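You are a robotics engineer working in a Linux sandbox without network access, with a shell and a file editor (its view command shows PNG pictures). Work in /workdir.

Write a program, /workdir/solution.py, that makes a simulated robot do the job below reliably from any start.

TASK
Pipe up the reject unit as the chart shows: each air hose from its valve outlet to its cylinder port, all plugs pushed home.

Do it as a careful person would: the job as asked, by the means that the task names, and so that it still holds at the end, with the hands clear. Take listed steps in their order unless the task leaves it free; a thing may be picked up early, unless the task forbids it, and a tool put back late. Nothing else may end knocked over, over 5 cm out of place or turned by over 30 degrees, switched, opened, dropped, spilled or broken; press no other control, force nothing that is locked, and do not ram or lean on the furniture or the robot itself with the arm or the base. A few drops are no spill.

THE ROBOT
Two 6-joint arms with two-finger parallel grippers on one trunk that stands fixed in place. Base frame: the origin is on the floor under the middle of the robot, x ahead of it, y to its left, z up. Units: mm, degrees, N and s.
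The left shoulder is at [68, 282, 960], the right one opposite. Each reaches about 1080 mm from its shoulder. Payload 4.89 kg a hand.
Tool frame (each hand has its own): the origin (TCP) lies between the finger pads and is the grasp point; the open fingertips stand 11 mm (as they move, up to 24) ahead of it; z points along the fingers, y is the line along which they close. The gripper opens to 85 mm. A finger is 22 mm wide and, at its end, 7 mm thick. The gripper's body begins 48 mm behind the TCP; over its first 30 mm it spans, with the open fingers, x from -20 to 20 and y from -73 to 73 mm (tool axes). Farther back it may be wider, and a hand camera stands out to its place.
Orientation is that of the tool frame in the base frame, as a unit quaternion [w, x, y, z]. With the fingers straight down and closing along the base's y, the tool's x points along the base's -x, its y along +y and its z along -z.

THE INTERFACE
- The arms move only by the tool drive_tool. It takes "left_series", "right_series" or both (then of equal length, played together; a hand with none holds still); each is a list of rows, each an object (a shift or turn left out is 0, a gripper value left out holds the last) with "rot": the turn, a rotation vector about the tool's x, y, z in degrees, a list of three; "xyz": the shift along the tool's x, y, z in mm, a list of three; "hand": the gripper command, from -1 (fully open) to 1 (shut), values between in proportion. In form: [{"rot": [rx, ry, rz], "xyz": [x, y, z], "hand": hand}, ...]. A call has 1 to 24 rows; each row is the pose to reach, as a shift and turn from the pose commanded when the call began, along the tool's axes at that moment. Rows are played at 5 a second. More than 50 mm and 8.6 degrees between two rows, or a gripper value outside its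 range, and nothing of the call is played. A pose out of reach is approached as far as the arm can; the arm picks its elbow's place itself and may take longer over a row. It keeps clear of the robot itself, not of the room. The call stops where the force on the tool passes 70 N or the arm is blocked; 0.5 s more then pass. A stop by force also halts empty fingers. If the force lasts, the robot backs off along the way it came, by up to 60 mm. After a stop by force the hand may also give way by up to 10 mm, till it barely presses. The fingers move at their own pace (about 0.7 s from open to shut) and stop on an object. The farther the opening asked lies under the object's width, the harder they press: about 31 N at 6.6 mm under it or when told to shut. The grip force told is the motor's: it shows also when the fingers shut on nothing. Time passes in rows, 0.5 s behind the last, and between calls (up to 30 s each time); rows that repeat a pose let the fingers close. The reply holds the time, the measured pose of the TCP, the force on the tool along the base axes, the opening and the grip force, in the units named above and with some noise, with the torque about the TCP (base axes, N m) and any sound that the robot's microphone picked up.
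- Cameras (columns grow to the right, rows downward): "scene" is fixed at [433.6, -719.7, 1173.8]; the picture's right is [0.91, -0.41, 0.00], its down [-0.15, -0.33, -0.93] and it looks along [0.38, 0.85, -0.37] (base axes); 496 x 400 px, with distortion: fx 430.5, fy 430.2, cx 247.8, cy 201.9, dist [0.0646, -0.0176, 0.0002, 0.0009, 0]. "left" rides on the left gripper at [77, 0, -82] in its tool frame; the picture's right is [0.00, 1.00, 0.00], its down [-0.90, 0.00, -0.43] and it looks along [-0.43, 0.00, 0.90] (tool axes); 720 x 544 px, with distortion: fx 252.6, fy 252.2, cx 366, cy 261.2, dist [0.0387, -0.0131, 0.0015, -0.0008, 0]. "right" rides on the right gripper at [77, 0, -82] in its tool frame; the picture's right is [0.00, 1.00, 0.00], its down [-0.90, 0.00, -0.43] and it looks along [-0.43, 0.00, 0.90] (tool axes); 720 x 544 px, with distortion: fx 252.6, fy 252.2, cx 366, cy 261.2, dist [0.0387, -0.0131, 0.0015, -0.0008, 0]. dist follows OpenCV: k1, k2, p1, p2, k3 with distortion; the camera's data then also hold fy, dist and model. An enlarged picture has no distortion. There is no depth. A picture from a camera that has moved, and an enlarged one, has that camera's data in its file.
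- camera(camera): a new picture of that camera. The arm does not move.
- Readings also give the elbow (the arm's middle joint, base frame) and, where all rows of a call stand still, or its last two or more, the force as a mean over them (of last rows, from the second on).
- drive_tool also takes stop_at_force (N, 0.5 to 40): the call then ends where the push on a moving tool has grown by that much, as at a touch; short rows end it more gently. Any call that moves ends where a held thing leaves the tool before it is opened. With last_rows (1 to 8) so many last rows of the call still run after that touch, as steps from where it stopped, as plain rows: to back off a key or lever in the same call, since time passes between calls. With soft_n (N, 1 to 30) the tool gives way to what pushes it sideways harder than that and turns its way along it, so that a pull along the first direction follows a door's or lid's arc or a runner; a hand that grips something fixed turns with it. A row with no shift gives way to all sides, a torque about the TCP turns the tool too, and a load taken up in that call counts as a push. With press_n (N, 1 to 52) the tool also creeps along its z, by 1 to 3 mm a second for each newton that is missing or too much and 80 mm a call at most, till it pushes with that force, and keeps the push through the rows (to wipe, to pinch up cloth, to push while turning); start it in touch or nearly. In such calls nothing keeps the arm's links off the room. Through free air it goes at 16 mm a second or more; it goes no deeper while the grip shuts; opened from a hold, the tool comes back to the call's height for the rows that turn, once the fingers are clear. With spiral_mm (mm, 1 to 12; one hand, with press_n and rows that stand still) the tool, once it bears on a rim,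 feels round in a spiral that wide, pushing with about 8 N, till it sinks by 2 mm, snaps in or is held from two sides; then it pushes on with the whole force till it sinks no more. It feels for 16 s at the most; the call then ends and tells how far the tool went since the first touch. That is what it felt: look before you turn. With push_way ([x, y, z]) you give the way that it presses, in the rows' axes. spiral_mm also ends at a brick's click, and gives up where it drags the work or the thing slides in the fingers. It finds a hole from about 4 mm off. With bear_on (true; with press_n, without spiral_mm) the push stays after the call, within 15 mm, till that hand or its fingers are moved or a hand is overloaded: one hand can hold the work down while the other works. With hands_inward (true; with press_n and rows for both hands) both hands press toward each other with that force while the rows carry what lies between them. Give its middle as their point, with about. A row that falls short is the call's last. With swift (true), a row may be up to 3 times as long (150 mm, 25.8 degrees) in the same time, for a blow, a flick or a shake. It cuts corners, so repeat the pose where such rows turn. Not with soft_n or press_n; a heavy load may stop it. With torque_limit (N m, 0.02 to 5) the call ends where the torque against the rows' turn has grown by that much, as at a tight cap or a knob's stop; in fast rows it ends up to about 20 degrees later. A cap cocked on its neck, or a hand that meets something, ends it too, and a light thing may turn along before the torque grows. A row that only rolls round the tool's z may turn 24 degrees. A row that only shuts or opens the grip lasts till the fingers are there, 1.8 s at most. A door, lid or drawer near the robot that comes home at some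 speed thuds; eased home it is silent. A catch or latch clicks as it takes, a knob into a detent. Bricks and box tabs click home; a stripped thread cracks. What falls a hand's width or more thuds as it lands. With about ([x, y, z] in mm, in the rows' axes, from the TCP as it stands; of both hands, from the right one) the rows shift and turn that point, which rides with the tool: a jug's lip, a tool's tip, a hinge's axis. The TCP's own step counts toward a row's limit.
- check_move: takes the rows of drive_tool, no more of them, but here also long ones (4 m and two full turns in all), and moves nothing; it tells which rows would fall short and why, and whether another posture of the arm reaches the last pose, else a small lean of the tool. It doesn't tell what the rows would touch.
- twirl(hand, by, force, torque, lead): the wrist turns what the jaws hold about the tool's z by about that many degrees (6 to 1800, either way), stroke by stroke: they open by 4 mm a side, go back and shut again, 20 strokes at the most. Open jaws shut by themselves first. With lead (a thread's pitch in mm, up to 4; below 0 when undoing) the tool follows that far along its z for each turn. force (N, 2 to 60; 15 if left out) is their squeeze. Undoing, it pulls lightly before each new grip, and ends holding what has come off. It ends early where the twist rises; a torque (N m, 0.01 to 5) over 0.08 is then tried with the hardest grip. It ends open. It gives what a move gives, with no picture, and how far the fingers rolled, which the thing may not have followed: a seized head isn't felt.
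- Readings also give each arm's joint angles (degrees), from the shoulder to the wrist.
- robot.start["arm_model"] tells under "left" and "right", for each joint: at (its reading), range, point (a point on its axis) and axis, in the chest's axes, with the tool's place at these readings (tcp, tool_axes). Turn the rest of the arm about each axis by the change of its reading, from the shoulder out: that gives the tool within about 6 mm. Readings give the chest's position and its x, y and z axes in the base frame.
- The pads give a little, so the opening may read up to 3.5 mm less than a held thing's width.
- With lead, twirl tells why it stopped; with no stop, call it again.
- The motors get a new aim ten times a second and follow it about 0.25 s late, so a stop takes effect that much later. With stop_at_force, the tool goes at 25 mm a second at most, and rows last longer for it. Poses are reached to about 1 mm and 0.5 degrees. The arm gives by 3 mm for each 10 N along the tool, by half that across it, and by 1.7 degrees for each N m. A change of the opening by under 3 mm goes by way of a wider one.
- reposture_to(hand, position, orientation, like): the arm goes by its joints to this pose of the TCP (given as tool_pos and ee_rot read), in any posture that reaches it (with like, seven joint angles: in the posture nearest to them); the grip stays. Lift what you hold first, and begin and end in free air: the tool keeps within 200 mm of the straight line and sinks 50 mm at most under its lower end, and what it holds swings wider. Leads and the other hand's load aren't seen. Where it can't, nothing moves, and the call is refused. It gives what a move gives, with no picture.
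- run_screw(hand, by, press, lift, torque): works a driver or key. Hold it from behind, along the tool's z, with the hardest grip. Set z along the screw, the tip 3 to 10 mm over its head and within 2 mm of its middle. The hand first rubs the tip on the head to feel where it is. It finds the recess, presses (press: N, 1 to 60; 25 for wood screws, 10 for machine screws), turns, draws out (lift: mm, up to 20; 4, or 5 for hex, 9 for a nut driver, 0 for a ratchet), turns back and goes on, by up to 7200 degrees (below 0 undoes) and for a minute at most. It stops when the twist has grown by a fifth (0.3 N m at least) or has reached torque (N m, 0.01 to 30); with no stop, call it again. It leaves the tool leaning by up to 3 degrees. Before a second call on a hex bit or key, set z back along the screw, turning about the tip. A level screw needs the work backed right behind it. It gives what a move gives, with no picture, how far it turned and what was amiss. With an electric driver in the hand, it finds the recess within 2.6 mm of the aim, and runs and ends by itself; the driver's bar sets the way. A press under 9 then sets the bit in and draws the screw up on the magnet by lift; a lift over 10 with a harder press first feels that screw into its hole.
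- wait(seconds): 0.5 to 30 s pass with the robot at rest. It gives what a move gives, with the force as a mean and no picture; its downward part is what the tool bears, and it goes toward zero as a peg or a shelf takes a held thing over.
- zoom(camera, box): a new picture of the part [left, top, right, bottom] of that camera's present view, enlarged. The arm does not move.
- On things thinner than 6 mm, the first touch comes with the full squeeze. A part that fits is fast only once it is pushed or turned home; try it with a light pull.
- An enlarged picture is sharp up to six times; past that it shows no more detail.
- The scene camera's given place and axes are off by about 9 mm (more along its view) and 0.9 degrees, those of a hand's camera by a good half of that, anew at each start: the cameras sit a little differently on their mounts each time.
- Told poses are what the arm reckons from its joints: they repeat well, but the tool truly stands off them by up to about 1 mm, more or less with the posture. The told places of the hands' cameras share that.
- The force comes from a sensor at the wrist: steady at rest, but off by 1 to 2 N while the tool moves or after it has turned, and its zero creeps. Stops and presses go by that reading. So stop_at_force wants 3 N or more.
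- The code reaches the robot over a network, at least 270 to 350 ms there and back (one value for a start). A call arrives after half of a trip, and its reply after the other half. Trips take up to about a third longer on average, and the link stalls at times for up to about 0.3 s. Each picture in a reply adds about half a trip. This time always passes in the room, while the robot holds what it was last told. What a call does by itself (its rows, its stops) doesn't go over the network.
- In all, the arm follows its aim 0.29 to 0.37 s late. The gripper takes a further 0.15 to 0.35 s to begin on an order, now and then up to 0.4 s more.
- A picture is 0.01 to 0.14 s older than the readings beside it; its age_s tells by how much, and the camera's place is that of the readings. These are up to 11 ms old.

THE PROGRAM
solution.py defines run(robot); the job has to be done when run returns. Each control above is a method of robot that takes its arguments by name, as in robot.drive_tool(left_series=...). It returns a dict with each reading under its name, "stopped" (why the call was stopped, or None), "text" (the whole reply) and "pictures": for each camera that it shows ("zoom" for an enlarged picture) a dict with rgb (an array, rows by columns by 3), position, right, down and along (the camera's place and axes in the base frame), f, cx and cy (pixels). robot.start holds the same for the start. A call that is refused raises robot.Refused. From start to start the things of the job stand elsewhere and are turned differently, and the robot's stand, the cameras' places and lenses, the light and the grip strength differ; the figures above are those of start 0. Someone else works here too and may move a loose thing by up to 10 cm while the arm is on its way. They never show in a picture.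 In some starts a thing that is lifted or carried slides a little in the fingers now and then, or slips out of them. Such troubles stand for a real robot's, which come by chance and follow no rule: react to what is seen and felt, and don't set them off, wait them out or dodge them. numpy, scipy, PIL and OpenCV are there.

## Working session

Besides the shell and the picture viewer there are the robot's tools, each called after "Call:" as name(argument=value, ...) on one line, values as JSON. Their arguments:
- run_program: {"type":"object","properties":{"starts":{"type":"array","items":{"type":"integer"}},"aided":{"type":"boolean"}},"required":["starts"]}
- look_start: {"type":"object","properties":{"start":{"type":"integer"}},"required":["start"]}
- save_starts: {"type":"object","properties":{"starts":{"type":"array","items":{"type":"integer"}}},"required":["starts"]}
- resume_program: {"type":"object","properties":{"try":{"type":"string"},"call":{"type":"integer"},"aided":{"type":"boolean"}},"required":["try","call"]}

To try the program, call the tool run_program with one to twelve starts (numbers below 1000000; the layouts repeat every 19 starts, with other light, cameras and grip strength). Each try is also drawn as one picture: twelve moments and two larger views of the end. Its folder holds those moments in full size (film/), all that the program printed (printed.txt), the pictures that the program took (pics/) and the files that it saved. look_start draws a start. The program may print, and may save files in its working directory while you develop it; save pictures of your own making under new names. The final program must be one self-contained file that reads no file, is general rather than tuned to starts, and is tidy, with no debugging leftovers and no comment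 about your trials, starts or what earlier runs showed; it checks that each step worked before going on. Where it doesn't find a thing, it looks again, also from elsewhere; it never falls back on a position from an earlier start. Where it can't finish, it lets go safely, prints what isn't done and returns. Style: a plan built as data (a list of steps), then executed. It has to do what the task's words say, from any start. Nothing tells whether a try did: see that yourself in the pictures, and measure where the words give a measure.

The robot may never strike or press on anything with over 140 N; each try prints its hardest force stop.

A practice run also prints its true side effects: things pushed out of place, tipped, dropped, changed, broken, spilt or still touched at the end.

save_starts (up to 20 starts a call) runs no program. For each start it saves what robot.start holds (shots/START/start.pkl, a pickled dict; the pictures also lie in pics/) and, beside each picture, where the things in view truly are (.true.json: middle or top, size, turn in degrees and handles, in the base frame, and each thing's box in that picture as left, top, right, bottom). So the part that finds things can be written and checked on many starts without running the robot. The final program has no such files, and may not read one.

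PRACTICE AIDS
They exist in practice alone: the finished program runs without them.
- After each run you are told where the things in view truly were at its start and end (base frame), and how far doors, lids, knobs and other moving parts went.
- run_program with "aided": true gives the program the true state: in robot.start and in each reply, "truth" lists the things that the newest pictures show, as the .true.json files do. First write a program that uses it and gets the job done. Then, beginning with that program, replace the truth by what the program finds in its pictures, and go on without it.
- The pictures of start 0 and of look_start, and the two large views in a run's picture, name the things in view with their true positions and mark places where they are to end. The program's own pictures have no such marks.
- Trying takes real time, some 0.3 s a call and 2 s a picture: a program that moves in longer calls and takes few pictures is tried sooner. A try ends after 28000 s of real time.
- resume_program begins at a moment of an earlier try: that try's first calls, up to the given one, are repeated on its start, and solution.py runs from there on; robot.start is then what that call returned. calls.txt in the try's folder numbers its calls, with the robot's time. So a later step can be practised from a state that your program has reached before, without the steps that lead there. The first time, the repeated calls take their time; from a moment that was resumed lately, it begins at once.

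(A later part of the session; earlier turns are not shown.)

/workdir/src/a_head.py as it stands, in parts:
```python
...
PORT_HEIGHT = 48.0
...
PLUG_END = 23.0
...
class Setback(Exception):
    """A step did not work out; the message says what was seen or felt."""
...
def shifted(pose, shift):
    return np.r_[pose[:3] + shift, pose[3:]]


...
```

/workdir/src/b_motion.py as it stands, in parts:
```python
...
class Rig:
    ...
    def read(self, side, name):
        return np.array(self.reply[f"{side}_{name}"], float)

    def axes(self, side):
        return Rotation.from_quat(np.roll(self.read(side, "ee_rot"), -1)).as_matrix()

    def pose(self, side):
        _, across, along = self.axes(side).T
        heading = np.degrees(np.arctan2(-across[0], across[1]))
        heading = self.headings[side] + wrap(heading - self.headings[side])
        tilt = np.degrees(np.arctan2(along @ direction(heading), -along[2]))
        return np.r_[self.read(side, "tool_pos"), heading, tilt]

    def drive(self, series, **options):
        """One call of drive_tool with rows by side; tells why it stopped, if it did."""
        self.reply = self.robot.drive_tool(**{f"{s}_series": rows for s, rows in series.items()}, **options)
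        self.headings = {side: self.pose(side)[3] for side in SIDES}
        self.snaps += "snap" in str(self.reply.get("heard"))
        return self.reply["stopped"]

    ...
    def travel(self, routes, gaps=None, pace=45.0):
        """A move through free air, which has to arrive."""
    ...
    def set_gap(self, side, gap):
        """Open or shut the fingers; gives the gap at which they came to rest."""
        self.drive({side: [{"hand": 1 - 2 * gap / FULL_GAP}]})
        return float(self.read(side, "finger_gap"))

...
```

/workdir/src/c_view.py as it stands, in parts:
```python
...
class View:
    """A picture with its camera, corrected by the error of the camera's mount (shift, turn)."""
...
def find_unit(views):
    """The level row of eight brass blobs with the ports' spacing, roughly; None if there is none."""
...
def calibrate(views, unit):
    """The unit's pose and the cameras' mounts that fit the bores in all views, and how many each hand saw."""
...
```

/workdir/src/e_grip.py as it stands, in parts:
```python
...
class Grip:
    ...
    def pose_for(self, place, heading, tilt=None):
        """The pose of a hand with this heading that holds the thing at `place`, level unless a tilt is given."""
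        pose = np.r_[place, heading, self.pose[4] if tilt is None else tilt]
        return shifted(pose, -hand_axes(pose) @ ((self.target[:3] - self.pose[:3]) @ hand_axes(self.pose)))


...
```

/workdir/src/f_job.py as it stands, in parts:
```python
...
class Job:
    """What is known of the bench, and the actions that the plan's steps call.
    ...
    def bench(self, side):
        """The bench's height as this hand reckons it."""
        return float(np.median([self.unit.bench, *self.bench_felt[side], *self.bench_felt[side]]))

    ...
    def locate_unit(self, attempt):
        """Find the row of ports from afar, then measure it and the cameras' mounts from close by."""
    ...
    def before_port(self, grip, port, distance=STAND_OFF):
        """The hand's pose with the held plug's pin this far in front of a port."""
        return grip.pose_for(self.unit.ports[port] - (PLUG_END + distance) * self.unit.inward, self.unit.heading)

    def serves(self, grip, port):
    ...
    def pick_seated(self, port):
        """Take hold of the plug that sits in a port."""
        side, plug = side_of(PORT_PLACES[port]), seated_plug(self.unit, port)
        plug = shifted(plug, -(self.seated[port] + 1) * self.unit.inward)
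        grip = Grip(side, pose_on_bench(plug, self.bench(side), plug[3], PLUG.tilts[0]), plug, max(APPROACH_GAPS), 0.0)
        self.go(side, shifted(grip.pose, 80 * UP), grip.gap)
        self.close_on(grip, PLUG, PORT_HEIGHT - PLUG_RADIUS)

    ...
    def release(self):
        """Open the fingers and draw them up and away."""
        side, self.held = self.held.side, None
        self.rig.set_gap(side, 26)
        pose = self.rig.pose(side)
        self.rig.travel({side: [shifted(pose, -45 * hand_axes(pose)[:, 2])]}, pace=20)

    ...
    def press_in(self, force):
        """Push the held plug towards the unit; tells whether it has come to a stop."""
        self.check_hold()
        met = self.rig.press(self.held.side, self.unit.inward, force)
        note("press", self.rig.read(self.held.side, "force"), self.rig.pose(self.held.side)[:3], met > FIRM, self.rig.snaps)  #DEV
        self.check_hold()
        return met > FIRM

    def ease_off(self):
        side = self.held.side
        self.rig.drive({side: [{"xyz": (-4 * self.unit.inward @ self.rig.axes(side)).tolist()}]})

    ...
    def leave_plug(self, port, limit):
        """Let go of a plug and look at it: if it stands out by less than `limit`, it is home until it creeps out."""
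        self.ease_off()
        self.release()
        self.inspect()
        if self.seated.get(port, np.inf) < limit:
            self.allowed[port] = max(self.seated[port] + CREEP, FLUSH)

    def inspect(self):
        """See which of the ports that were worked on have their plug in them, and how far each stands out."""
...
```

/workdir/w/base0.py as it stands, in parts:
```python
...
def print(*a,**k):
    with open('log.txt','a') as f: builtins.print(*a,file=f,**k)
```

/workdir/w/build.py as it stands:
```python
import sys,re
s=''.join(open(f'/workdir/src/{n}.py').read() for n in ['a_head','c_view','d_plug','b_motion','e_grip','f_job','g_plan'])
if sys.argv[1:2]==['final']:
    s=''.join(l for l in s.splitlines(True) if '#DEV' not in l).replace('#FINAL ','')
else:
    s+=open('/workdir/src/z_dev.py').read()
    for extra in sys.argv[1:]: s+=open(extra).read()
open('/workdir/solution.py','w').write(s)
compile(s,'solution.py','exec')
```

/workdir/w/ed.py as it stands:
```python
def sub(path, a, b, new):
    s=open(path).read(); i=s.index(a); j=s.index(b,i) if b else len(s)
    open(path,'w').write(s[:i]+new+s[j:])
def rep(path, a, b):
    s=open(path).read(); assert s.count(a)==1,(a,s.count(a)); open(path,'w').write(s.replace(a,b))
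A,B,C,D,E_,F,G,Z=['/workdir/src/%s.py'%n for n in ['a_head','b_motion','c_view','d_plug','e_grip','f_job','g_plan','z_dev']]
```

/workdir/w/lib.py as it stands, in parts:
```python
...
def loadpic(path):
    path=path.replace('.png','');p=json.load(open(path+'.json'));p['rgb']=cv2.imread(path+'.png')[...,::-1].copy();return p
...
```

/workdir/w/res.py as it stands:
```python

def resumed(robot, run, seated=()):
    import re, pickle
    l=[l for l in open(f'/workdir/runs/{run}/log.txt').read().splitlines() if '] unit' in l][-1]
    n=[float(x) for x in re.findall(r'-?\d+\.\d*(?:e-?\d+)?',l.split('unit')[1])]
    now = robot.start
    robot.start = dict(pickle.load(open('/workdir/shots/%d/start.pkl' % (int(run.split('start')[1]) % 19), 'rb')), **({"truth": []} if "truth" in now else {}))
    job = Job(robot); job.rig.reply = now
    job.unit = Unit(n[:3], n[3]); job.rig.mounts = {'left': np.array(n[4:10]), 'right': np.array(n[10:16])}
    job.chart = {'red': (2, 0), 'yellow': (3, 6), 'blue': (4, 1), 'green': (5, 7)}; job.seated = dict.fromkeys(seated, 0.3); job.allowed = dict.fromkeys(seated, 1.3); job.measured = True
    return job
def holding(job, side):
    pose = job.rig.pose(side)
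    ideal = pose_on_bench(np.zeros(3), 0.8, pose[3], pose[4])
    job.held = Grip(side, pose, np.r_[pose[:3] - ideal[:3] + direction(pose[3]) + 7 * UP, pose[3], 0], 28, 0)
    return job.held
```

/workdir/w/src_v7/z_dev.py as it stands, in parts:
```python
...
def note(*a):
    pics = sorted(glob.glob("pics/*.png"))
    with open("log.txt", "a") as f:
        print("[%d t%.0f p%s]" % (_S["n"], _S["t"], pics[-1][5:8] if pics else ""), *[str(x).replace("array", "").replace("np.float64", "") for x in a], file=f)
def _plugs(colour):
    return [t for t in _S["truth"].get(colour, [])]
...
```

View /workdir/w/m.png

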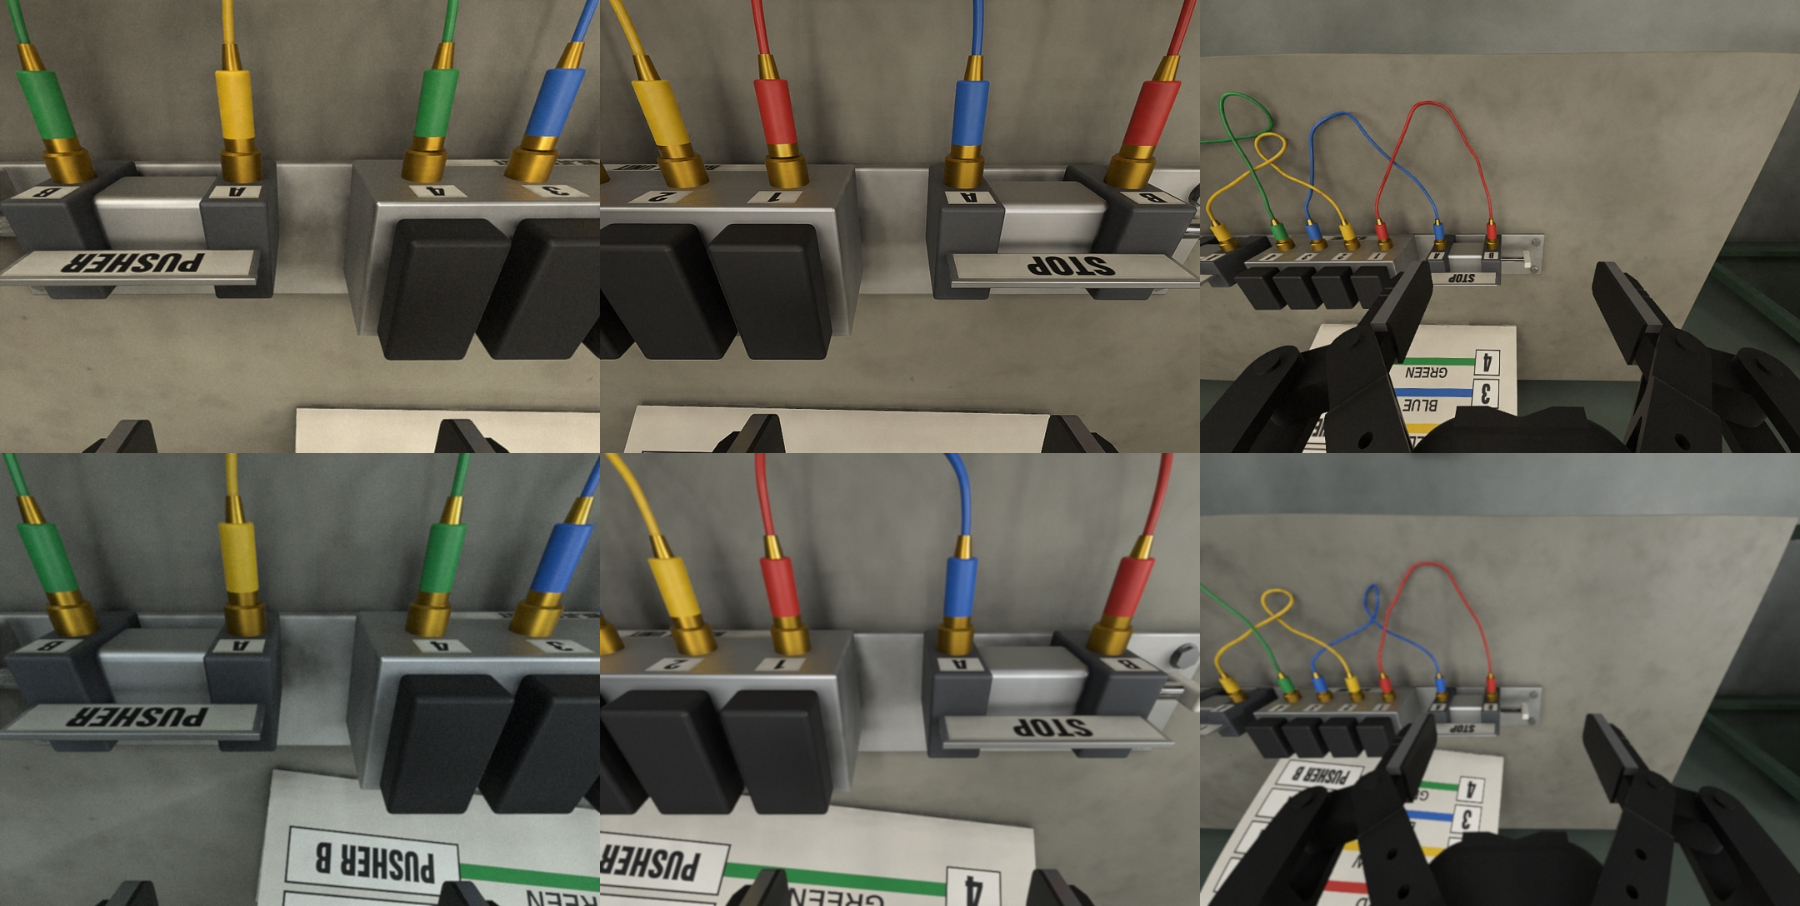

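```bash
cd /workdir; cat > w/x1.py <<'E'

def _run(robot):
    job = Job(robot); job.locate_unit(0)
E
python3 w/build.py w/res.py w/x1.py; python3 - <<'E'
import cv2,numpy as np,glob
I=[cv2.resize(cv2.imread(glob.glob('runs/041_start2015/pics/%s*.png'%n)[0]),(600,453)) for n in ['128','131','171']]
cv2.imwrite('w/m.png',np.hstack(I))
E
cat > w/x1.py <<'E'

def _run(robot):
    r = robot.zoom(camera='right', box=[246, 170, 486, 352])
    note(r['right_tool_pos'], r['right_ee_rot'], r['right_finger_gap'], r['right_grip_force'], _plugs('blue'))
E
python3 w/build.py w/res.py w/x1.py
```

```text
(no output)
```

Call:
resume_program(try="041_start2015", call=114, aided=true)

```text
start 2015: the program crashed; ended at 332 s after 1 calls; force stops 0; side effects: blue hose a is still touched; picture: runs/042_start2015/film.png
truly, at the start (base frame, mm): red air hose middle [814.0, 198.0, 743.0]; red hose plug middle [798.0, 82.0, 747.0], turned -177.0 degrees; red hose plug middle [842.0, 84.0, 747.0], turned -177.0 degrees; yellow air hose middle [738.0, 246.0, 743.0]; yellow hose plug middle [677.0, 147.0, 747.0], turned 160.0 degrees; yellow hose plug middle [719.0, 132.0, 747.0], turned 160.0 degrees; blue air hose middle [845.0, -149.0, 765.0]; blue hose plug middle [794.0, -53.0, 747.0], turned 21.0 degrees; blue hose plug middle [835.0, -37.0, 747.0], turned 21.0 degrees; green air hose middle [747.0, -317.0, 743.0]; green hose plug middle [696.0, -213.0, 747.0], turned 15.0 degrees; green hose plug middle [739.0, -201.0, 747.0], turned 15.0 degrees
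truly, at the end (base frame, mm): red air hose middle [849.0, 430.0, 743.0]; red hose plug middle [895.0, 536.0, 747.0], turned 3.0 degrees; red hose plug middle [829.0, 548.0, 747.0], turned -17.0 degrees; yellow air hose middle [734.0, 434.0, 743.0]; yellow hose plug middle [809.0, 528.0, 747.0], turned -13.0 degrees; yellow hose plug middle [724.0, 557.0, 747.0], turned -14.0 degrees; blue air hose middle [717.0, -90.0, 750.0]; blue hose plug middle [841.0, -24.0, 788.0], turned -93.0 degrees; blue hose plug middle [753.0, -248.0, 747.0], turned -167.0 degrees; green air hose middle [854.0, -427.0, 743.0]; green hose plug middle [914.0, -520.0, 747.0], turned -176.0 degrees; green hose plug middle [840.0, -554.0, 747.0], turned -168.0 degrees; hose chart middle [1200.0, 71.0, 873.0], turned -92.0 degrees
Traceback (most recent call last):
  File "solution.py", line 1405, in run
    _run(_S["robot"])
    ~~~~^^^^^^^^^^^^^
  File "solution.py", line 1426, in _run
    note(r['right_tool_pos'], r['right_ee_rot'], r['right_finger_gap'], r['right_grip_force'], _plugs('blue'))
         ~^^^^^^^^^^^^^^^^^^
KeyError: 'right_tool_pos'
```

```bash
cd /workdir; cp w/final_v7.py solution.py; cat runs/042_start2015/log.txt; python3 - <<'E'
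import cv2,numpy as np,glob
I=[cv2.resize(cv2.imread(f),(480,363)) for f in [glob.glob('runs/041_start2015/pics/%s*.png'%n)[0] for n in ['128','131','171']]+sorted(glob.glob('runs/042_start2015/pics/*zoom.png'))[-1:]]
cv2.imwrite('w/m.png',np.hstack([I[0],I[1],I[3],I[2]]))
E
```

```text
cat: runs/042_start2015/log.txt: No such file or directory
```

View /workdir/w/m.png

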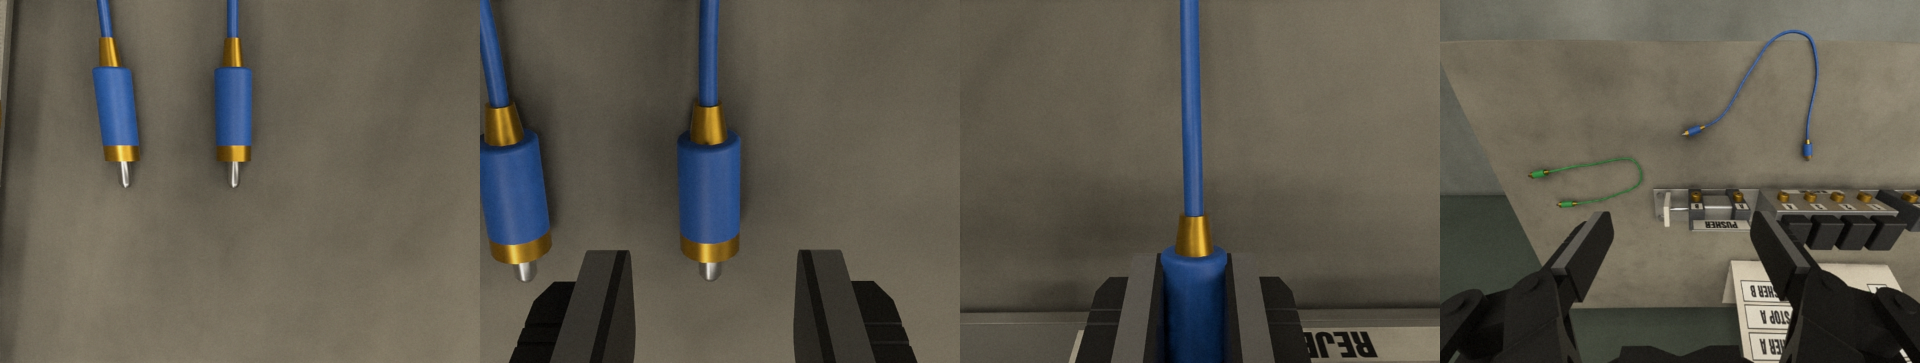

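```bash
cd /workdir; cat > w/x1.py <<'E'

def _run(robot):
    robot.camera(camera='right'); r = robot.start
    note(r['right_tool_pos'], r['right_ee_rot'], r['right_finger_gap'], r['right_grip_force'], r['right_force'], _plugs('blue'))
E
python3 w/build.py w/res.py w/x1.py; ls runs/041_start2015; python3 - <<'E'
exec(open('w/lib.py').read())
d='runs/041_start2015/pics/'
fs=[f for f in sorted(glob.glob(d+'*.png')) if int(os.path.basename(f)[:3])<=14 and not os.path.basename(f).startswith('000')]
print([os.path.basename(f) for f in fs])
V=[View(loadpic(f),('left','right')[i%2],np.zeros(6)) for i,f in enumerate(fs)]
u=find_unit(V[:2]); u,m,b=calibrate(V,u)
np.set_printoptions(precision=3,floatmode='fixed')
l='[0] unit %s %.4f %s'%(u.origin,u.heading,m); print(l); open('runs/041_start2015/log.txt','w').write(l+'\n')
E
```

```text
calls.txt
film
film.png
pics
printed.txt
solution.py
['002_zoom.png', '003_zoom.png', '006_left.png', '007_right.png', '010_left.png', '011_right.png', '013_left.png', '014_right.png']
[0] unit [863.150  -0.156 786.294] -0.0570 {'left': array([-4.523, -1.563,  6.558,  0.105, -0.191, -0.107]), 'right': array([ 1.622,  0.726, 13.147,  0.515,  0.328,  0.151])}
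```

Call:
resume_program(try="041_start2015", call=114, aided=true)

```text
start 2015: the program ran to its end; ended at 332 s after 1 calls; force stops 0; side effects: blue hose a is still touched; picture: runs/043_start2015/film.png
truly, at the start (base frame, mm): red air hose middle [814.0, 198.0, 743.0]; red hose plug middle [798.0, 82.0, 747.0], turned -177.0 degrees; red hose plug middle [842.0, 84.0, 747.0], turned -177.0 degrees; yellow air hose middle [738.0, 246.0, 743.0]; yellow hose plug middle [677.0, 147.0, 747.0], turned 160.0 degrees; yellow hose plug middle [719.0, 132.0, 747.0], turned 160.0 degrees; blue air hose middle [845.0, -149.0, 765.0]; blue hose plug middle [794.0, -53.0, 747.0], turned 21.0 degrees; blue hose plug middle [835.0, -37.0, 747.0], turned 21.0 degrees; green air hose middle [747.0, -317.0, 743.0]; green hose plug middle [696.0, -213.0, 747.0], turned 15.0 degrees; green hose plug middle [739.0, -201.0, 747.0], turned 15.0 degrees
truly, at the end (base frame, mm): red air hose middle [849.0, 430.0, 743.0]; red hose plug middle [895.0, 536.0, 747.0], turned 3.0 degrees; red hose plug middle [829.0, 548.0, 747.0], turned -17.0 degrees; yellow air hose middle [734.0, 434.0, 743.0]; yellow hose plug middle [809.0, 528.0, 747.0], turned -13.0 degrees; yellow hose plug middle [724.0, 557.0, 747.0], turned -14.0 degrees; blue air hose middle [717.0, -90.0, 750.0]; blue hose plug middle [841.0, -24.0, 788.0], turned -93.0 degrees; blue hose plug middle [753.0, -248.0, 747.0], turned -167.0 degrees; green air hose middle [854.0, -427.0, 743.0]; green hose plug middle [914.0, -520.0, 747.0], turned -176.0 degrees; green hose plug middle [840.0, -554.0, 747.0], turned -168.0 degrees; hose chart middle [1200.0, 71.0, 873.0], turned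 -92.0 degrees
```

Call:
resume_program(try="041_start2015", call=113, aided=true)

```text
start 2015: the program ran to its end; ended at 329 s after 1 calls; force stops 0; side effects: blue hose a is still touched; picture: runs/044_start2015/film.png
truly, at the start (base frame, mm): red air hose middle [814.0, 198.0, 743.0]; red hose plug middle [798.0, 82.0, 747.0], turned -177.0 degrees; red hose plug middle [842.0, 84.0, 747.0], turned -177.0 degrees; yellow air hose middle [738.0, 246.0, 743.0]; yellow hose plug middle [677.0, 147.0, 747.0], turned 160.0 degrees; yellow hose plug middle [719.0, 132.0, 747.0], turned 160.0 degrees; blue air hose middle [845.0, -149.0, 765.0]; blue hose plug middle [794.0, -53.0, 747.0], turned 21.0 degrees; blue hose plug middle [835.0, -37.0, 747.0], turned 21.0 degrees; green air hose middle [747.0, -317.0, 743.0]; green hose plug middle [696.0, -213.0, 747.0], turned 15.0 degrees; green hose plug middle [739.0, -201.0, 747.0], turned 15.0 degrees
truly, at the end (base frame, mm): red air hose middle [849.0, 430.0, 743.0]; red hose plug middle [895.0, 536.0, 747.0], turned 3.0 degrees; red hose plug middle [829.0, 548.0, 747.0], turned -17.0 degrees; yellow air hose middle [734.0, 434.0, 743.0]; yellow hose plug middle [809.0, 528.0, 747.0], turned -13.0 degrees; yellow hose plug middle [724.0, 557.0, 747.0], turned -14.0 degrees; blue air hose middle [711.0, -91.0, 749.0]; blue hose plug middle [830.0, -25.0, 789.0], turned -93.0 degrees; blue hose plug middle [752.0, -248.0, 747.0], turned -168.0 degrees; green air hose middle [854.0, -427.0, 743.0]; green hose plug middle [914.0, -520.0, 747.0], turned -176.0 degrees; green hose plug middle [840.0, -554.0, 747.0], turned -168.0 degrees; hose chart middle [1200.0, 71.0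, 873.0], turned -92.0 degrees
```

```bash
cd /workdir; cp w/final_v7.py solution.py; cat runs/04[34]_start2015/log.txt
```

```text
[1 t0 p151] [839.4, -24.7, 803.4] [-0.002, 0.003, 1.0, 0.0] 13.6 42.1 [-1.1, 0.0, 0.0] [{'name': 'blue hose plug', 'centre': [841.0, -24.0, 788.0], 'size': [14.0, 14.0, 46.0], 'yaw': -93.0, 'tilt': 105, 'foot_top_z': [774.0, 802.0]}, {'name': 'blue hose plug', 'centre': [753.0, -248.0, 747.0], 'size': [14.0, 14.0, 46.0], 'yaw': -167.0, 'tilt': 91, 'foot_top_z': [737.0, 757.0]}]
[1 t0 p151] real 2 cpu 0
[1 t0 p149] [828.8, -25.1, 804.0] [-0.001, 0.003, 1.0, 0.0] 13.6 42.1 [6.4, 5.0, -1.1] [{'name': 'blue hose plug', 'centre': [830.0, -25.0, 789.0], 'size': [14.0, 14.0, 46.0], 'yaw': -93.0, 'tilt': 105, 'foot_top_z': [775.0, 802.0]}, {'name': 'blue hose plug', 'centre': [752.0, -248.0, 747.0], 'size': [14.0, 14.0, 46.0], 'yaw': -168.0, 'tilt': 90, 'foot_top_z': [738.0, 757.0]}]
[1 t0 p149] real 2 cpu 1
```

```bash
cd /workdir; python3 - <<'E'
import glob,re,numpy as np
np.set_printoptions(precision=1,suppress=True,linewidth=200)
R=[]
for d in sorted(glob.glob('runs/039_start*'))+sorted(glob.glob('runs/031_start*')):
    L=open(d+'/log.txt').read().splitlines()
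    uz=[float(x) for x in re.findall(r'-?\d+\.\d*',[l for l in L if '] unit' in l][-1].split('unit')[1])][2]
    felt={'left':[],'right':[]};side=None;out=[];tilt=0
    b=lambda s:np.median([uz-48,*felt[s],*felt[s]])
    first=False
    for l in L:
        m=re.search(r'\] pick (\w+) tilt (\S+)',l) or re.search(r'\] hose \w+ (\w+)()',l)
        if m: side=m[1];tilt=float(m[2] or -1);first=True
        m=re.search(r'\] touch True (\S+) raised 0.0',l)
        if m: felt[side].append(b(side)+float(m[1]))
        m=re.search(r'\] press \[(.*?)\] \[(.*?)\]',l)
        if m and first and tilt==25:
            F=np.array(m[1].split(),float);P=np.array(m[2].split(),float);first=False
            R.append((side=='left',uz,b(side),felt[side][-1],P[2],F[2],F[1])); out.append(F[2])
    print(d[-4:],uz,np.array([b('left'),b('right')]),np.array([np.std(felt['left']),np.std(felt['right'])]),np.array(out))
R=np.array(R)
for name,x in (('handz',R[:,4]),('hand-lastfelt',R[:,4]-R[:,3]),('uz-bench',R[:,1]-R[:,2]),('uz',R[:,1]),('bench',R[:,2])):
    print(name,round(x.mean(),2),round(x.std(),2),'corr Fz',round(np.corrcoef(x,R[:,5])[0,1],2),np.polyfit(x-x.mean(),R[:,5],1))
print('Fy left/right',R[R[:,0]==1,6].mean(),R[R[:,0]==0,6].mean(),R[:,6].std())
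E
grep -h "\] pick" runs/039_start*/log.txt runs/031_start*/log.txt | awk '{print $7}' | sort | uniq -c
```

```text
1010 787.4 [739.5 739.8] [0.1 0. ] [3.2 1.2 4.  0.7 1.5 2.  1.9 2. ]
1012 789.0 [739.9 739.6] [0.1 0.1] [-0.9 -0.8 -1.5  0.5 -0.3  2.6  1.4 -0.4]
1013 787.7 [739.6 739.7] [0.1 0.1] [2.2 2.6 1.1 1.2 2.2 1.1 2.8]
1015 786.9 [739.9 739.9] [0.2 0.1] [1.  4.  3.  3.7 3.6 4.5 3.7 1.2]
1017 788.4 [739.7 739.7] [0.1 0.1] [-0.7  1.1  1.1  1.   0.4  1.   1.9]
1019 786.6 [740.5 739.5] [0.2 0.2] [2.4 1.1 4.5 3.  3.8 3.7 3.8 1.5]
1020 788.0 [739.7 740. ] [0.1 0.2] [0.6 2.9 1.8 2.5 2.6 1.2 2.3 1.4]
1021 788.1 [739.7 739.3] [0.2 0.1] [-2.5 -0.5  0.8 -0.8  1.   2.   0.  -0.7]
1022 787.3 [739.4 739.6] [0.1 0.1] [1.5 1.5 1.5 2.7 0.5 1.8 1.3 2.1]
1023 786.8 [738.9 739.9] [0.1 0.1] [ 1.   3.3  1.8  2.7  2.5 -1.4  4.3  3.5]
1024 789.2 [739.7 739.9] [0.1 0.1] [ 1.4  1.1  2.1 -0.7 -0.7  0.3  2.3 -1. ]
1025 787.4 [739.9 739.9] [0.1 0.1] [4.4 3.4 2.2 1.6 2.3 2.4 4.7 3.8]
rt38 788.0 [739.4 739.8] [0.2 0.1] [ 2.4  1.7  2.3  2.   3.2 -0.1  2.6  2.4]
rt39 788.0 [740.1 739.7] [0.1 0.9] [0.6 0.  0.9 0.6 0.4 2.8 1.  3.4]
rt40 786.2 [739.6 738.8] [0.1 0.1] [3.  0.3 4.1 1.7 3.  0.9 2.  1.8]
rt42 787.8 [739.7 739.8] [0.2 0.1] [2.1 1.9 1.5 0.7 0.9 1.8 0.9 3.3]
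rt43 788.5 [740.  739.6] [0.1 0.1] [ 1.4  0.8  2.6  1.7  1.   1.8 -1.4]
rt45 787.0 [739.  739.8] [0.1 0.1] [1.3 1.6 2.5 1.1 1.7 2.3 0.4 3.8]
rt47 788.0 [739.7 739.5] [0.1 0.1] [ 2.3 -0.5  1.7  0.6  0.8  2.2  0.2 -0.8]
rt49 788.1 [739.9 739.5] [0.2 0.1] [2.4 0.9 1.7 0.3 2.  1.9 1.6 2.5]
rt51 788.2 [739.7 739.9] [0.1 0.1] [0.9 1.7 2.2 0.9 3.1 0.6 1. ]
rt53 788.3 [739.4 739.6] [0.  0.1] [ 1.1 -2.5  1.2 -1.   1.8  1.2  1.9]
handz 808.01 0.64 corr Fz -0.13 [-0.3  1.6]
hand-lastfelt 68.33 0.58 corr Fz -0.27 [-0.6  1.6]
uz-bench 48.08 0.75 corr Fz -0.58 [-1.1  1.6]
uz 787.75 0.74 corr Fz -0.47 [-0.9  1.6]
bench 739.68 0.31 corr Fz 0.26 [1.2 1.6]
Fy left/right 2.0851851851851855 -1.6866666666666668 2.6695817400234567
      3 0.0
    181 25.0
```

```bash
cd /workdir; python3 - <<'E'
exec(open('w/ed.py').read())
rep(F,'''        """The hand's pose with the held plug's pin this far in front of a port."""
        return grip.pose_for(self.unit.ports[port] - (PLUG_END + distance) * self.unit.inward, self.unit.heading)
''','''        """The hand's pose with the held plug's pin this far in front of a port, its height taken from the bench."""
        mouth = np.r_[self.unit.ports[port][:2], self.bench(grip.side) + PORT_HEIGHT]
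        return grip.pose_for(mouth - (PLUG_END + distance) * self.unit.inward, self.unit.heading)
''')
E
cat > w/x_fault.py <<'E'

_push_home = Job.push_home
_failed = set()
def _push(self, port):
    if port not in _failed:
        _failed.add(port)
        self.rig.travel({self.held.side: [shifted(self.rig.pose(self.held.side), -18 * self.unit.inward)]}, pace=5)
        raise Setback("injected")
    _push_home(self, port)
Job.push_home = _push
E
python3 w/build.py w/x_fault.py
```

```text
(no output)
```

Call:
run_program(starts=[58,62,65,71], aided=true)

```text
start 58: the program ran to its end; ended at 1323 s after 483 calls; force stops 0; side effects: none; picture: runs/045_start58/film.png
truly, at the start (base frame, mm): red air hose middle [814.0, 198.0, 743.0]; red hose plug middle [798.0, 82.0, 747.0], turned -177.0 degrees; red hose plug middle [842.0, 84.0, 747.0], turned -177.0 degrees; yellow air hose middle [738.0, 246.0, 743.0]; yellow hose plug middle [677.0, 147.0, 747.0], turned 160.0 degrees; yellow hose plug middle [719.0, 132.0, 747.0], turned 160.0 degrees; blue air hose middle [845.0, -149.0, 765.0]; blue hose plug middle [794.0, -53.0, 747.0], turned 21.0 degrees; blue hose plug middle [835.0, -37.0, 747.0], turned 21.0 degrees; green air hose middle [747.0, -317.0, 743.0]; green hose plug middle [696.0, -213.0, 747.0], turned 15.0 degrees; green hose plug middle [739.0, -201.0, 747.0], turned 15.0 degrees
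truly, at the end (base frame, mm): red air hose middle [751.0, 156.0, 775.0]; red hose plug middle [850.0, 75.0, 788.0], turned 90.0 degrees; red hose plug middle [850.0, 240.0, 788.0], turned 92.0 degrees; yellow air hose middle [778.0, -34.0, 782.0]; yellow hose plug middle [850.0, 25.0, 788.0], turned 90.0 degrees; yellow hose plug middle [850.0, -160.0, 788.0], turned -91.0 degrees; blue air hose middle [765.0, 65.0, 776.0]; blue hose plug middle [850.0, 160.0, 788.0], turned 90.0 degrees; blue hose plug middle [850.0, -25.0, 788.0], turned -90.0 degrees; green air hose middle [750.0, -158.0, 774.0]; green hose plug middle [850.0, -75.0, 788.0], turned 90.0 degrees; green hose plug middle [850.0, -240.0, 788.0], turned -89.0 degrees
plug the blue hose into its valve outlet: injected
plug the blue hose into its cylinder port: injected
plug the yellow hose into its valve outlet: injected
plug the yellow hose into its cylinder port: injected
plug the red hose into its valve outlet: injected
plug the red hose into its cylinder port: injected
plug the green hose into its valve outlet: injected
plug the green hose into its cylinder port: injected
Done: all hoses are connected and all plugs are home.

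start 62: the program ran to its end; ended at 1301 s after 495 calls; force stops 0; side effects: none; picture: runs/045_start62/film.png
truly, at the start (base frame, mm): red air hose middle [677.0, 75.0, 744.0]; red hose plug middle [623.0, -27.0, 747.0], turned 165.0 degrees; red hose plug middle [664.0, -41.0, 747.0], turned 162.0 degrees; yellow air hose middle [699.0, 137.0, 743.0]; yellow hose plug middle [670.0, 27.0, 747.0], turned 176.0 degrees; yellow hose plug middle [709.0, 20.0, 747.0], turned 172.0 degrees; blue air hose middle [711.0, -244.0, 743.0]; blue hose plug middle [630.0, -160.0, 747.0], turned 35.0 degrees; blue hose plug middle [667.0, -136.0, 747.0], turned 32.0 degrees; green air hose middle [746.0, -368.0, 744.0]; green hose plug middle [671.0, -274.0, 747.0], turned 30.0 degrees; green hose plug middle [727.0, -254.0, 747.0], turned 21.0 degrees
truly, at the end (base frame, mm): red air hose middle [696.0, 61.0, 772.0]; red hose plug middle [800.0, 140.0, 788.0], turned 89.0 degrees; red hose plug middle [800.0, -25.0, 788.0], turned -90.0 degrees; yellow air hose middle [698.0, -170.0, 767.0]; yellow hose plug middle [800.0, -75.0, 788.0], turned 90.0 degrees; yellow hose plug middle [800.0, -260.0, 788.0], turned -89.0 degrees; blue air hose middle [712.0, -33.0, 770.0]; blue hose plug middle [800.0, 60.0, 788.0], turned 90.0 degrees; blue hose plug middle [800.0, -125.0, 788.0], turned -90.0 degrees; green air hose middle [701.0, -259.0, 772.0]; green hose plug middle [800.0, -175.0, 788.0], turned 90.0 degrees; green hose plug middle [800.0, -340.0, 788.0], turned -89.0 degrees
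plug the blue hose into its valve outlet: injected
plug the blue hose into its cylinder port: injected
plug the yellow hose into its valve outlet: injected
plug the yellow hose into its cylinder port: injected
plug the red hose into its valve outlet: injected
plug the red hose into its cylinder port: injected
plug the green hose into its valve outlet: injected
plug the green hose into its cylinder port: injected
Done: all hoses are connected and all plugs are home.

start 65: the program ran to its end; ended at 1395 s after 519 calls; force stops 0; side effects: none; picture: runs/045_start65/film.png
truly, at the start (base frame, mm): red air hose middle [838.0, 294.0, 743.0]; red hose plug middle [797.0, 185.0, 747.0], turned 170.0 degrees; red hose plug middle [840.0, 177.0, 747.0], turned 170.0 degrees; yellow air hose middle [689.0, 308.0, 743.0]; yellow hose plug middle [682.0, 192.0, 747.0], turned -173.0 degrees; yellow hose plug middle [725.0, 197.0, 747.0], turned -173.0 degrees; blue air hose middle [801.0, -275.0, 743.0]; blue hose plug middle [764.0, -165.0, 747.0], turned 7.0 degrees; blue hose plug middle [808.0, -159.0, 747.0], turned 7.0 degrees; green air hose middle [724.0, -276.0, 743.0]; green hose plug middle [659.0, -180.0, 747.0], turned 23.0 degrees; green hose plug middle [700.0, -163.0, 747.0], turned 23.0 degrees
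truly, at the end (base frame, mm): red air hose middle [746.0, 113.0, 773.0]; red hose plug middle [850.0, 190.0, 788.0], turned 90.0 degrees; red hose plug middle [850.0, 25.0, 788.0], turned -90.0 degrees; yellow air hose middle [751.0, -120.0, 764.0]; yellow hose plug middle [850.0, -25.0, 788.0], turned 90.0 degrees; yellow hose plug middle [850.0, -210.0, 788.0], turned 90.0 degrees; blue air hose middle [763.0, 16.0, 770.0]; blue hose plug middle [850.0, 110.0, 788.0], turned 91.0 degrees; blue hose plug middle [850.0, -75.0, 788.0], turned -91.0 degrees; green air hose middle [750.0, -210.0, 771.0]; green hose plug middle [850.0, -125.0, 788.0], turned 90.0 degrees; green hose plug middle [849.0, -290.0, 787.0], turned -81.0 degrees
plug the blue hose into its valve outlet: injected
plug the blue hose into its cylinder port: injected
plug the yellow hose into its valve outlet: injected
plug the yellow hose into its cylinder port: injected
plug the red hose into its valve outlet: injected
plug the red hose into its cylinder port: injected
plug the green hose into its valve outlet: injected
plug the green hose into its cylinder port: injected
Done: all hoses are connected and all plugs are home.

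start 71: the program ran to its end; ended at 1467 s after 527 calls; force stops 0; side effects: none; picture: runs/045_start71/film.png
truly, at the start (base frame, mm): red air hose middle [582.0, 187.0, 742.0]; red hose plug middle [606.0, 72.0, 747.0], turned -157.0 degrees; red hose plug middle [646.0, 90.0, 747.0], turned -157.0 degrees; yellow air hose middle [782.0, 236.0, 743.0]; yellow hose plug middle [733.0, 132.0, 747.0], turned 164.0 degrees; yellow hose plug middle [775.0, 118.0, 747.0], turned 164.0 degrees; blue air hose middle [630.0, -192.0, 744.0]; blue hose plug middle [644.0, -79.0, 747.0], turned -23.0 degrees; blue hose plug middle [688.0, -89.0, 747.0], turned -17.0 degrees; green air hose middle [601.0, -260.0, 745.0]; green hose plug middle [646.0, -154.0, 747.0], turned -34.0 degrees; green hose plug middle [685.0, -177.0, 747.0], turned -33.0 degrees
truly, at the end (base frame, mm): red air hose middle [702.0, 162.0, 771.0]; red hose plug middle [800.0, 240.0, 788.0], turned -89.0 degrees; red hose plug middle [800.0, 75.0, 788.0], turned -90.0 degrees; yellow air hose middle [717.0, -70.0, 773.0]; yellow hose plug middle [800.0, 25.0, 788.0], turned 91.0 degrees; yellow hose plug middle [800.0, -160.0, 788.0], turned -91.0 degrees; blue air hose middle [697.0, 69.0, 767.0]; blue hose plug middle [799.0, -25.0, 787.0], turned 90.0 degrees; blue hose plug middle [800.0, 160.0, 788.0], turned 90.0 degrees; green air hose middle [698.0, -162.0, 774.0]; green hose plug middle [800.0, -240.0, 788.0], turned 91.0 degrees; green hose plug middle [800.0, -75.0, 788.0], turned -90.0 degrees
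plug the blue hose into its valve outlet: injected
plug the blue hose into its cylinder port: injected
plug the yellow hose into its valve outlet: injected
plug the yellow hose into its cylinder port: injected
plug the red hose into its valve outlet: injected
plug the red hose into its cylinder port: injected
plug the green hose into its valve outlet: injected
plug the green hose into its cylinder port: injected
Done: all hoses are connected and all plugs are home.
```

```bash
cd /workdir; cp w/final_v7.py solution.py; for d in runs/045_start*; do echo == $d; grep -E "SETBACK|blocked|spiral|\] lay|!!|END" $d/log.txt | grep -v "F1[0-9] None\|injected" | cut -c1-150 | head -12;  grep shortf $d/log.txt | tail -1; done
```

```text
== runs/045_start58
[483 t1322 p541] END []
[482 t1317 p541] shortfalls {0: (0.2), 1: (0.3), 2: (0.4), 3: (0.4), 4: (0.5), 5: (0.4), 6: (0.6), 7: (-0.5)}
== runs/045_start62
[495 t1301 p553] END []
[494 t1295 p553] shortfalls {0: (0.2), 1: (0.2), 2: (0.9), 3: (1.1), 4: (0.7), 5: (0.4), 6: (1.0), 7: (-0.4)}
== runs/045_start65
[253 t692 p297] lay [ -90.8 -155.9   42.9] -57.724355685422374
[380 t1017 p435] blocked no plug of it is seen lying free
[385 t1035 p435] !! F1 pop None
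[519 t1394 p579] END []
[518 t1388 p579] shortfalls {0: (-0.1), 1: (0.5), 2: (0.3), 3: (0.2), 4: (0.5), 5: (0.4), 6: (0.7), 7: (-0.0)}
== runs/045_start71
[95 t250 p125] blocked no plug of it is seen lying free
[388 t1076 p444] blocked no plug of it is seen lying free
[393 t1093 p444] !! F1 pop None
[527 t1467 p587] END []
[526 t1460 p587] shortfalls {0: (0.1), 1: (0.0), 2: (0.5), 3: (0.3), 4: (0.8), 5: (0.1), 6: (0.6), 7: (-0.3)}
```

```bash
cd /workdir; cat > w/x1.py <<'E'

def _run(robot):
    job = resumed(robot, '041_start2015', range(8)); rig = job.rig
    job.bench_felt = {'left': [739.7], 'right': [739.7]}
    job.inspect(); note([(t['centre'], t['tilt']) for c in ('blue', 'green', 'red') for t in _plugs(c)])
    job.pick_seated(4); note('gripped', rig.pose('right')[:3], rig.read('right', 'force'))
    job.press_in(15); job.ease_off(); note('eased', rig.pose('right')[:3], rig.read('right', 'force'))
    for sign, word in ((-1, 'pop'), (1, 'snap')):
        for i in range(26):
            row = {"xyz": (sign * 0.5 * job.unit.inward @ rig.axes('right')).tolist()}
            rig.drive({'right': [row] * 3})
            heard = rig.reply.get('heard')
            note(sign, round(rig.pose('right')[0], 1), rig.read('right', 'force')[0], heard)
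            if word in str(heard): break
        job.rig.set_gap('right', 26); job.release(); job.inspect(); note([(t['centre'], t['tilt']) for t in _plugs('blue')])
        job.seated.setdefault(4, 4.0); job.pick_seated(4)
    job.press_in(15); job.leave_plug(4, 3); note([(t['centre'], t['tilt']) for t in _plugs('blue')])
E
python3 w/build.py w/res.py w/x1.py
```

```text
(no output)
```

Call:
resume_program(try="041_start2015", call=323, aided=true)

```text
start 2015: the program crashed; ended at 1016 s after 41 calls; force stops 0; side effects: none; picture: runs/046_start2015/film.png
truly, at the start (base frame, mm): red air hose middle [814.0, 198.0, 743.0]; red hose plug middle [798.0, 82.0, 747.0], turned -177.0 degrees; red hose plug middle [842.0, 84.0, 747.0], turned -177.0 degrees; yellow air hose middle [738.0, 246.0, 743.0]; yellow hose plug middle [677.0, 147.0, 747.0], turned 160.0 degrees; yellow hose plug middle [719.0, 132.0, 747.0], turned 160.0 degrees; blue air hose middle [845.0, -149.0, 765.0]; blue hose plug middle [794.0, -53.0, 747.0], turned 21.0 degrees; blue hose plug middle [835.0, -37.0, 747.0], turned 21.0 degrees; green air hose middle [747.0, -317.0, 743.0]; green hose plug middle [696.0, -213.0, 747.0], turned 15.0 degrees; green hose plug middle [739.0, -201.0, 747.0], turned 15.0 degrees
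truly, at the end (base frame, mm): red air hose middle [851.0, 430.0, 743.0]; red hose plug middle [895.0, 536.0, 747.0], turned 3.0 degrees; red hose plug middle [830.0, 548.0, 747.0], turned -11.0 degrees; yellow air hose middle [719.0, 103.0, 763.0]; yellow hose plug middle [747.0, 257.0, 747.0], turned 157.0 degrees; yellow hose plug middle [850.0, 25.0, 788.0], turned -89.0 degrees; blue air hose middle [747.0, 81.0, 747.0]; blue hose plug middle [848.0, 162.0, 747.0], turned -53.0 degrees; blue hose plug middle [855.0, 31.0, 747.0], turned -122.0 degrees; green air hose middle [854.0, -427.0, 743.0]; green hose plug middle [914.0, -520.0, 747.0], turned -176.0 degrees; green hose plug middle [841.0, -554.0, 747.0], turned -168.0 degrees; hose chart middle [1200.0, 71.0, 873.0], turned -92.0 degrees
Traceback (most recent call last):
  File "solution.py", line 1406, in run
    _run(_S["robot"])
    ~~~~^^^^^^^^^^^^^
  File "solution.py", line 1439, in _run
    job.seated.setdefault(4, 4.0); job.pick_seated(4)
                                   ~~~~~~~~~~~~~~~^^^
  File "solution.py", line 987, in pick_seated
    self.close_on(grip, PLUG, PORT_HEIGHT - PLUG_RADIUS)
    ~~~~~~~~~~~~~^^^^^^^^^^^^^^^^^^^^^^^^^^^^^^^^^^^^^^^
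  File "solution.py", line 1005, in close_on
    raise Setback(f"the fingers shut to {gap:.1f} mm")
<run_path>.Setback: the fingers shut to 0.0 mm
```

```bash
cd /workdir; cp w/final_v7.py solution.py; cut -d']' -f2- runs/046_start2015/log.txt | sed 's/ None//' | tr '\n' ';'
```

```text
 shortfalls {0:, 1: None, 2: None, 3: (0.5), 4: (0.8), 5: None, 6: None, 7: None}; [([846.0, 163.0, 747.0], 90), ([849.0, -25.0, 787.0], 92), ([914.0, -520.0, 747.0], 90), ([841.0, -554.0, 747.0], 90), ([895.0, 536.0, 747.0], 90), ([830.0, 548.0, 747.0], 90)]; touch False -0.1 raised 41.0 gap 13.9 41.8; gripped [837.1 -25.2 807.1] [0.5 0.3 0.1]; press [-15.5  -3.6   2. ] [837.6 -25.2 807.4] True 0; eased [837.3 -25.4 807.1] [-0.6 -0.2  1.3]; -1 837.2 -0.1; -1 837.2 3.3; -1 837.2 3.3; -1 837.2 3.3; -1 837.0 8.2; -1 837.0 8.1; -1 836.6 9.5; -1 836.1 9.2; -1 835.7 9.5; -1 835.2 9.6; -1 834.8 9.8; -1 834.3 9.7; -1 834.0 9.4; -1 831.4 4.3; !! F3 pop; -1 829.2 0.7 pop; shortfalls {0:, 1: None, 2: None, 3: (0.5), 4: None, 5: None, 6: None, 7: None}; [([848.0, 162.0, 747.0], 90), ([855.0, 31.0, 747.0], 90)]; touch False 0.5 raised 41.0 gap 0.0 31.8;
```

```bash
cd /workdir; python3 w/build.py final; cp solution.py w/final_v8.py; rm -rf w/src_v8; cp -r src w/src_v8; diff w/final_v7.py solution.py; awk 'length>120' solution.py; grep -nE "note\(|truth|DEV|FINAL|open\(|inject" solution.py
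```

```text
925,926c925,927
<         """The hand's pose with the held plug's pin this far in front of a port."""
<         return grip.pose_for(self.unit.ports[port] - (PLUG_END + distance) * self.unit.inward, self.unit.heading)
---
>         """The hand's pose with the held plug's pin this far in front of a port, its height taken from the bench."""
>         mouth = np.r_[self.unit.ports[port][:2], self.bench(grip.side) + PORT_HEIGHT]
>         return grip.pose_for(mouth - (PLUG_END + distance) * self.unit.inward, self.unit.heading)
```

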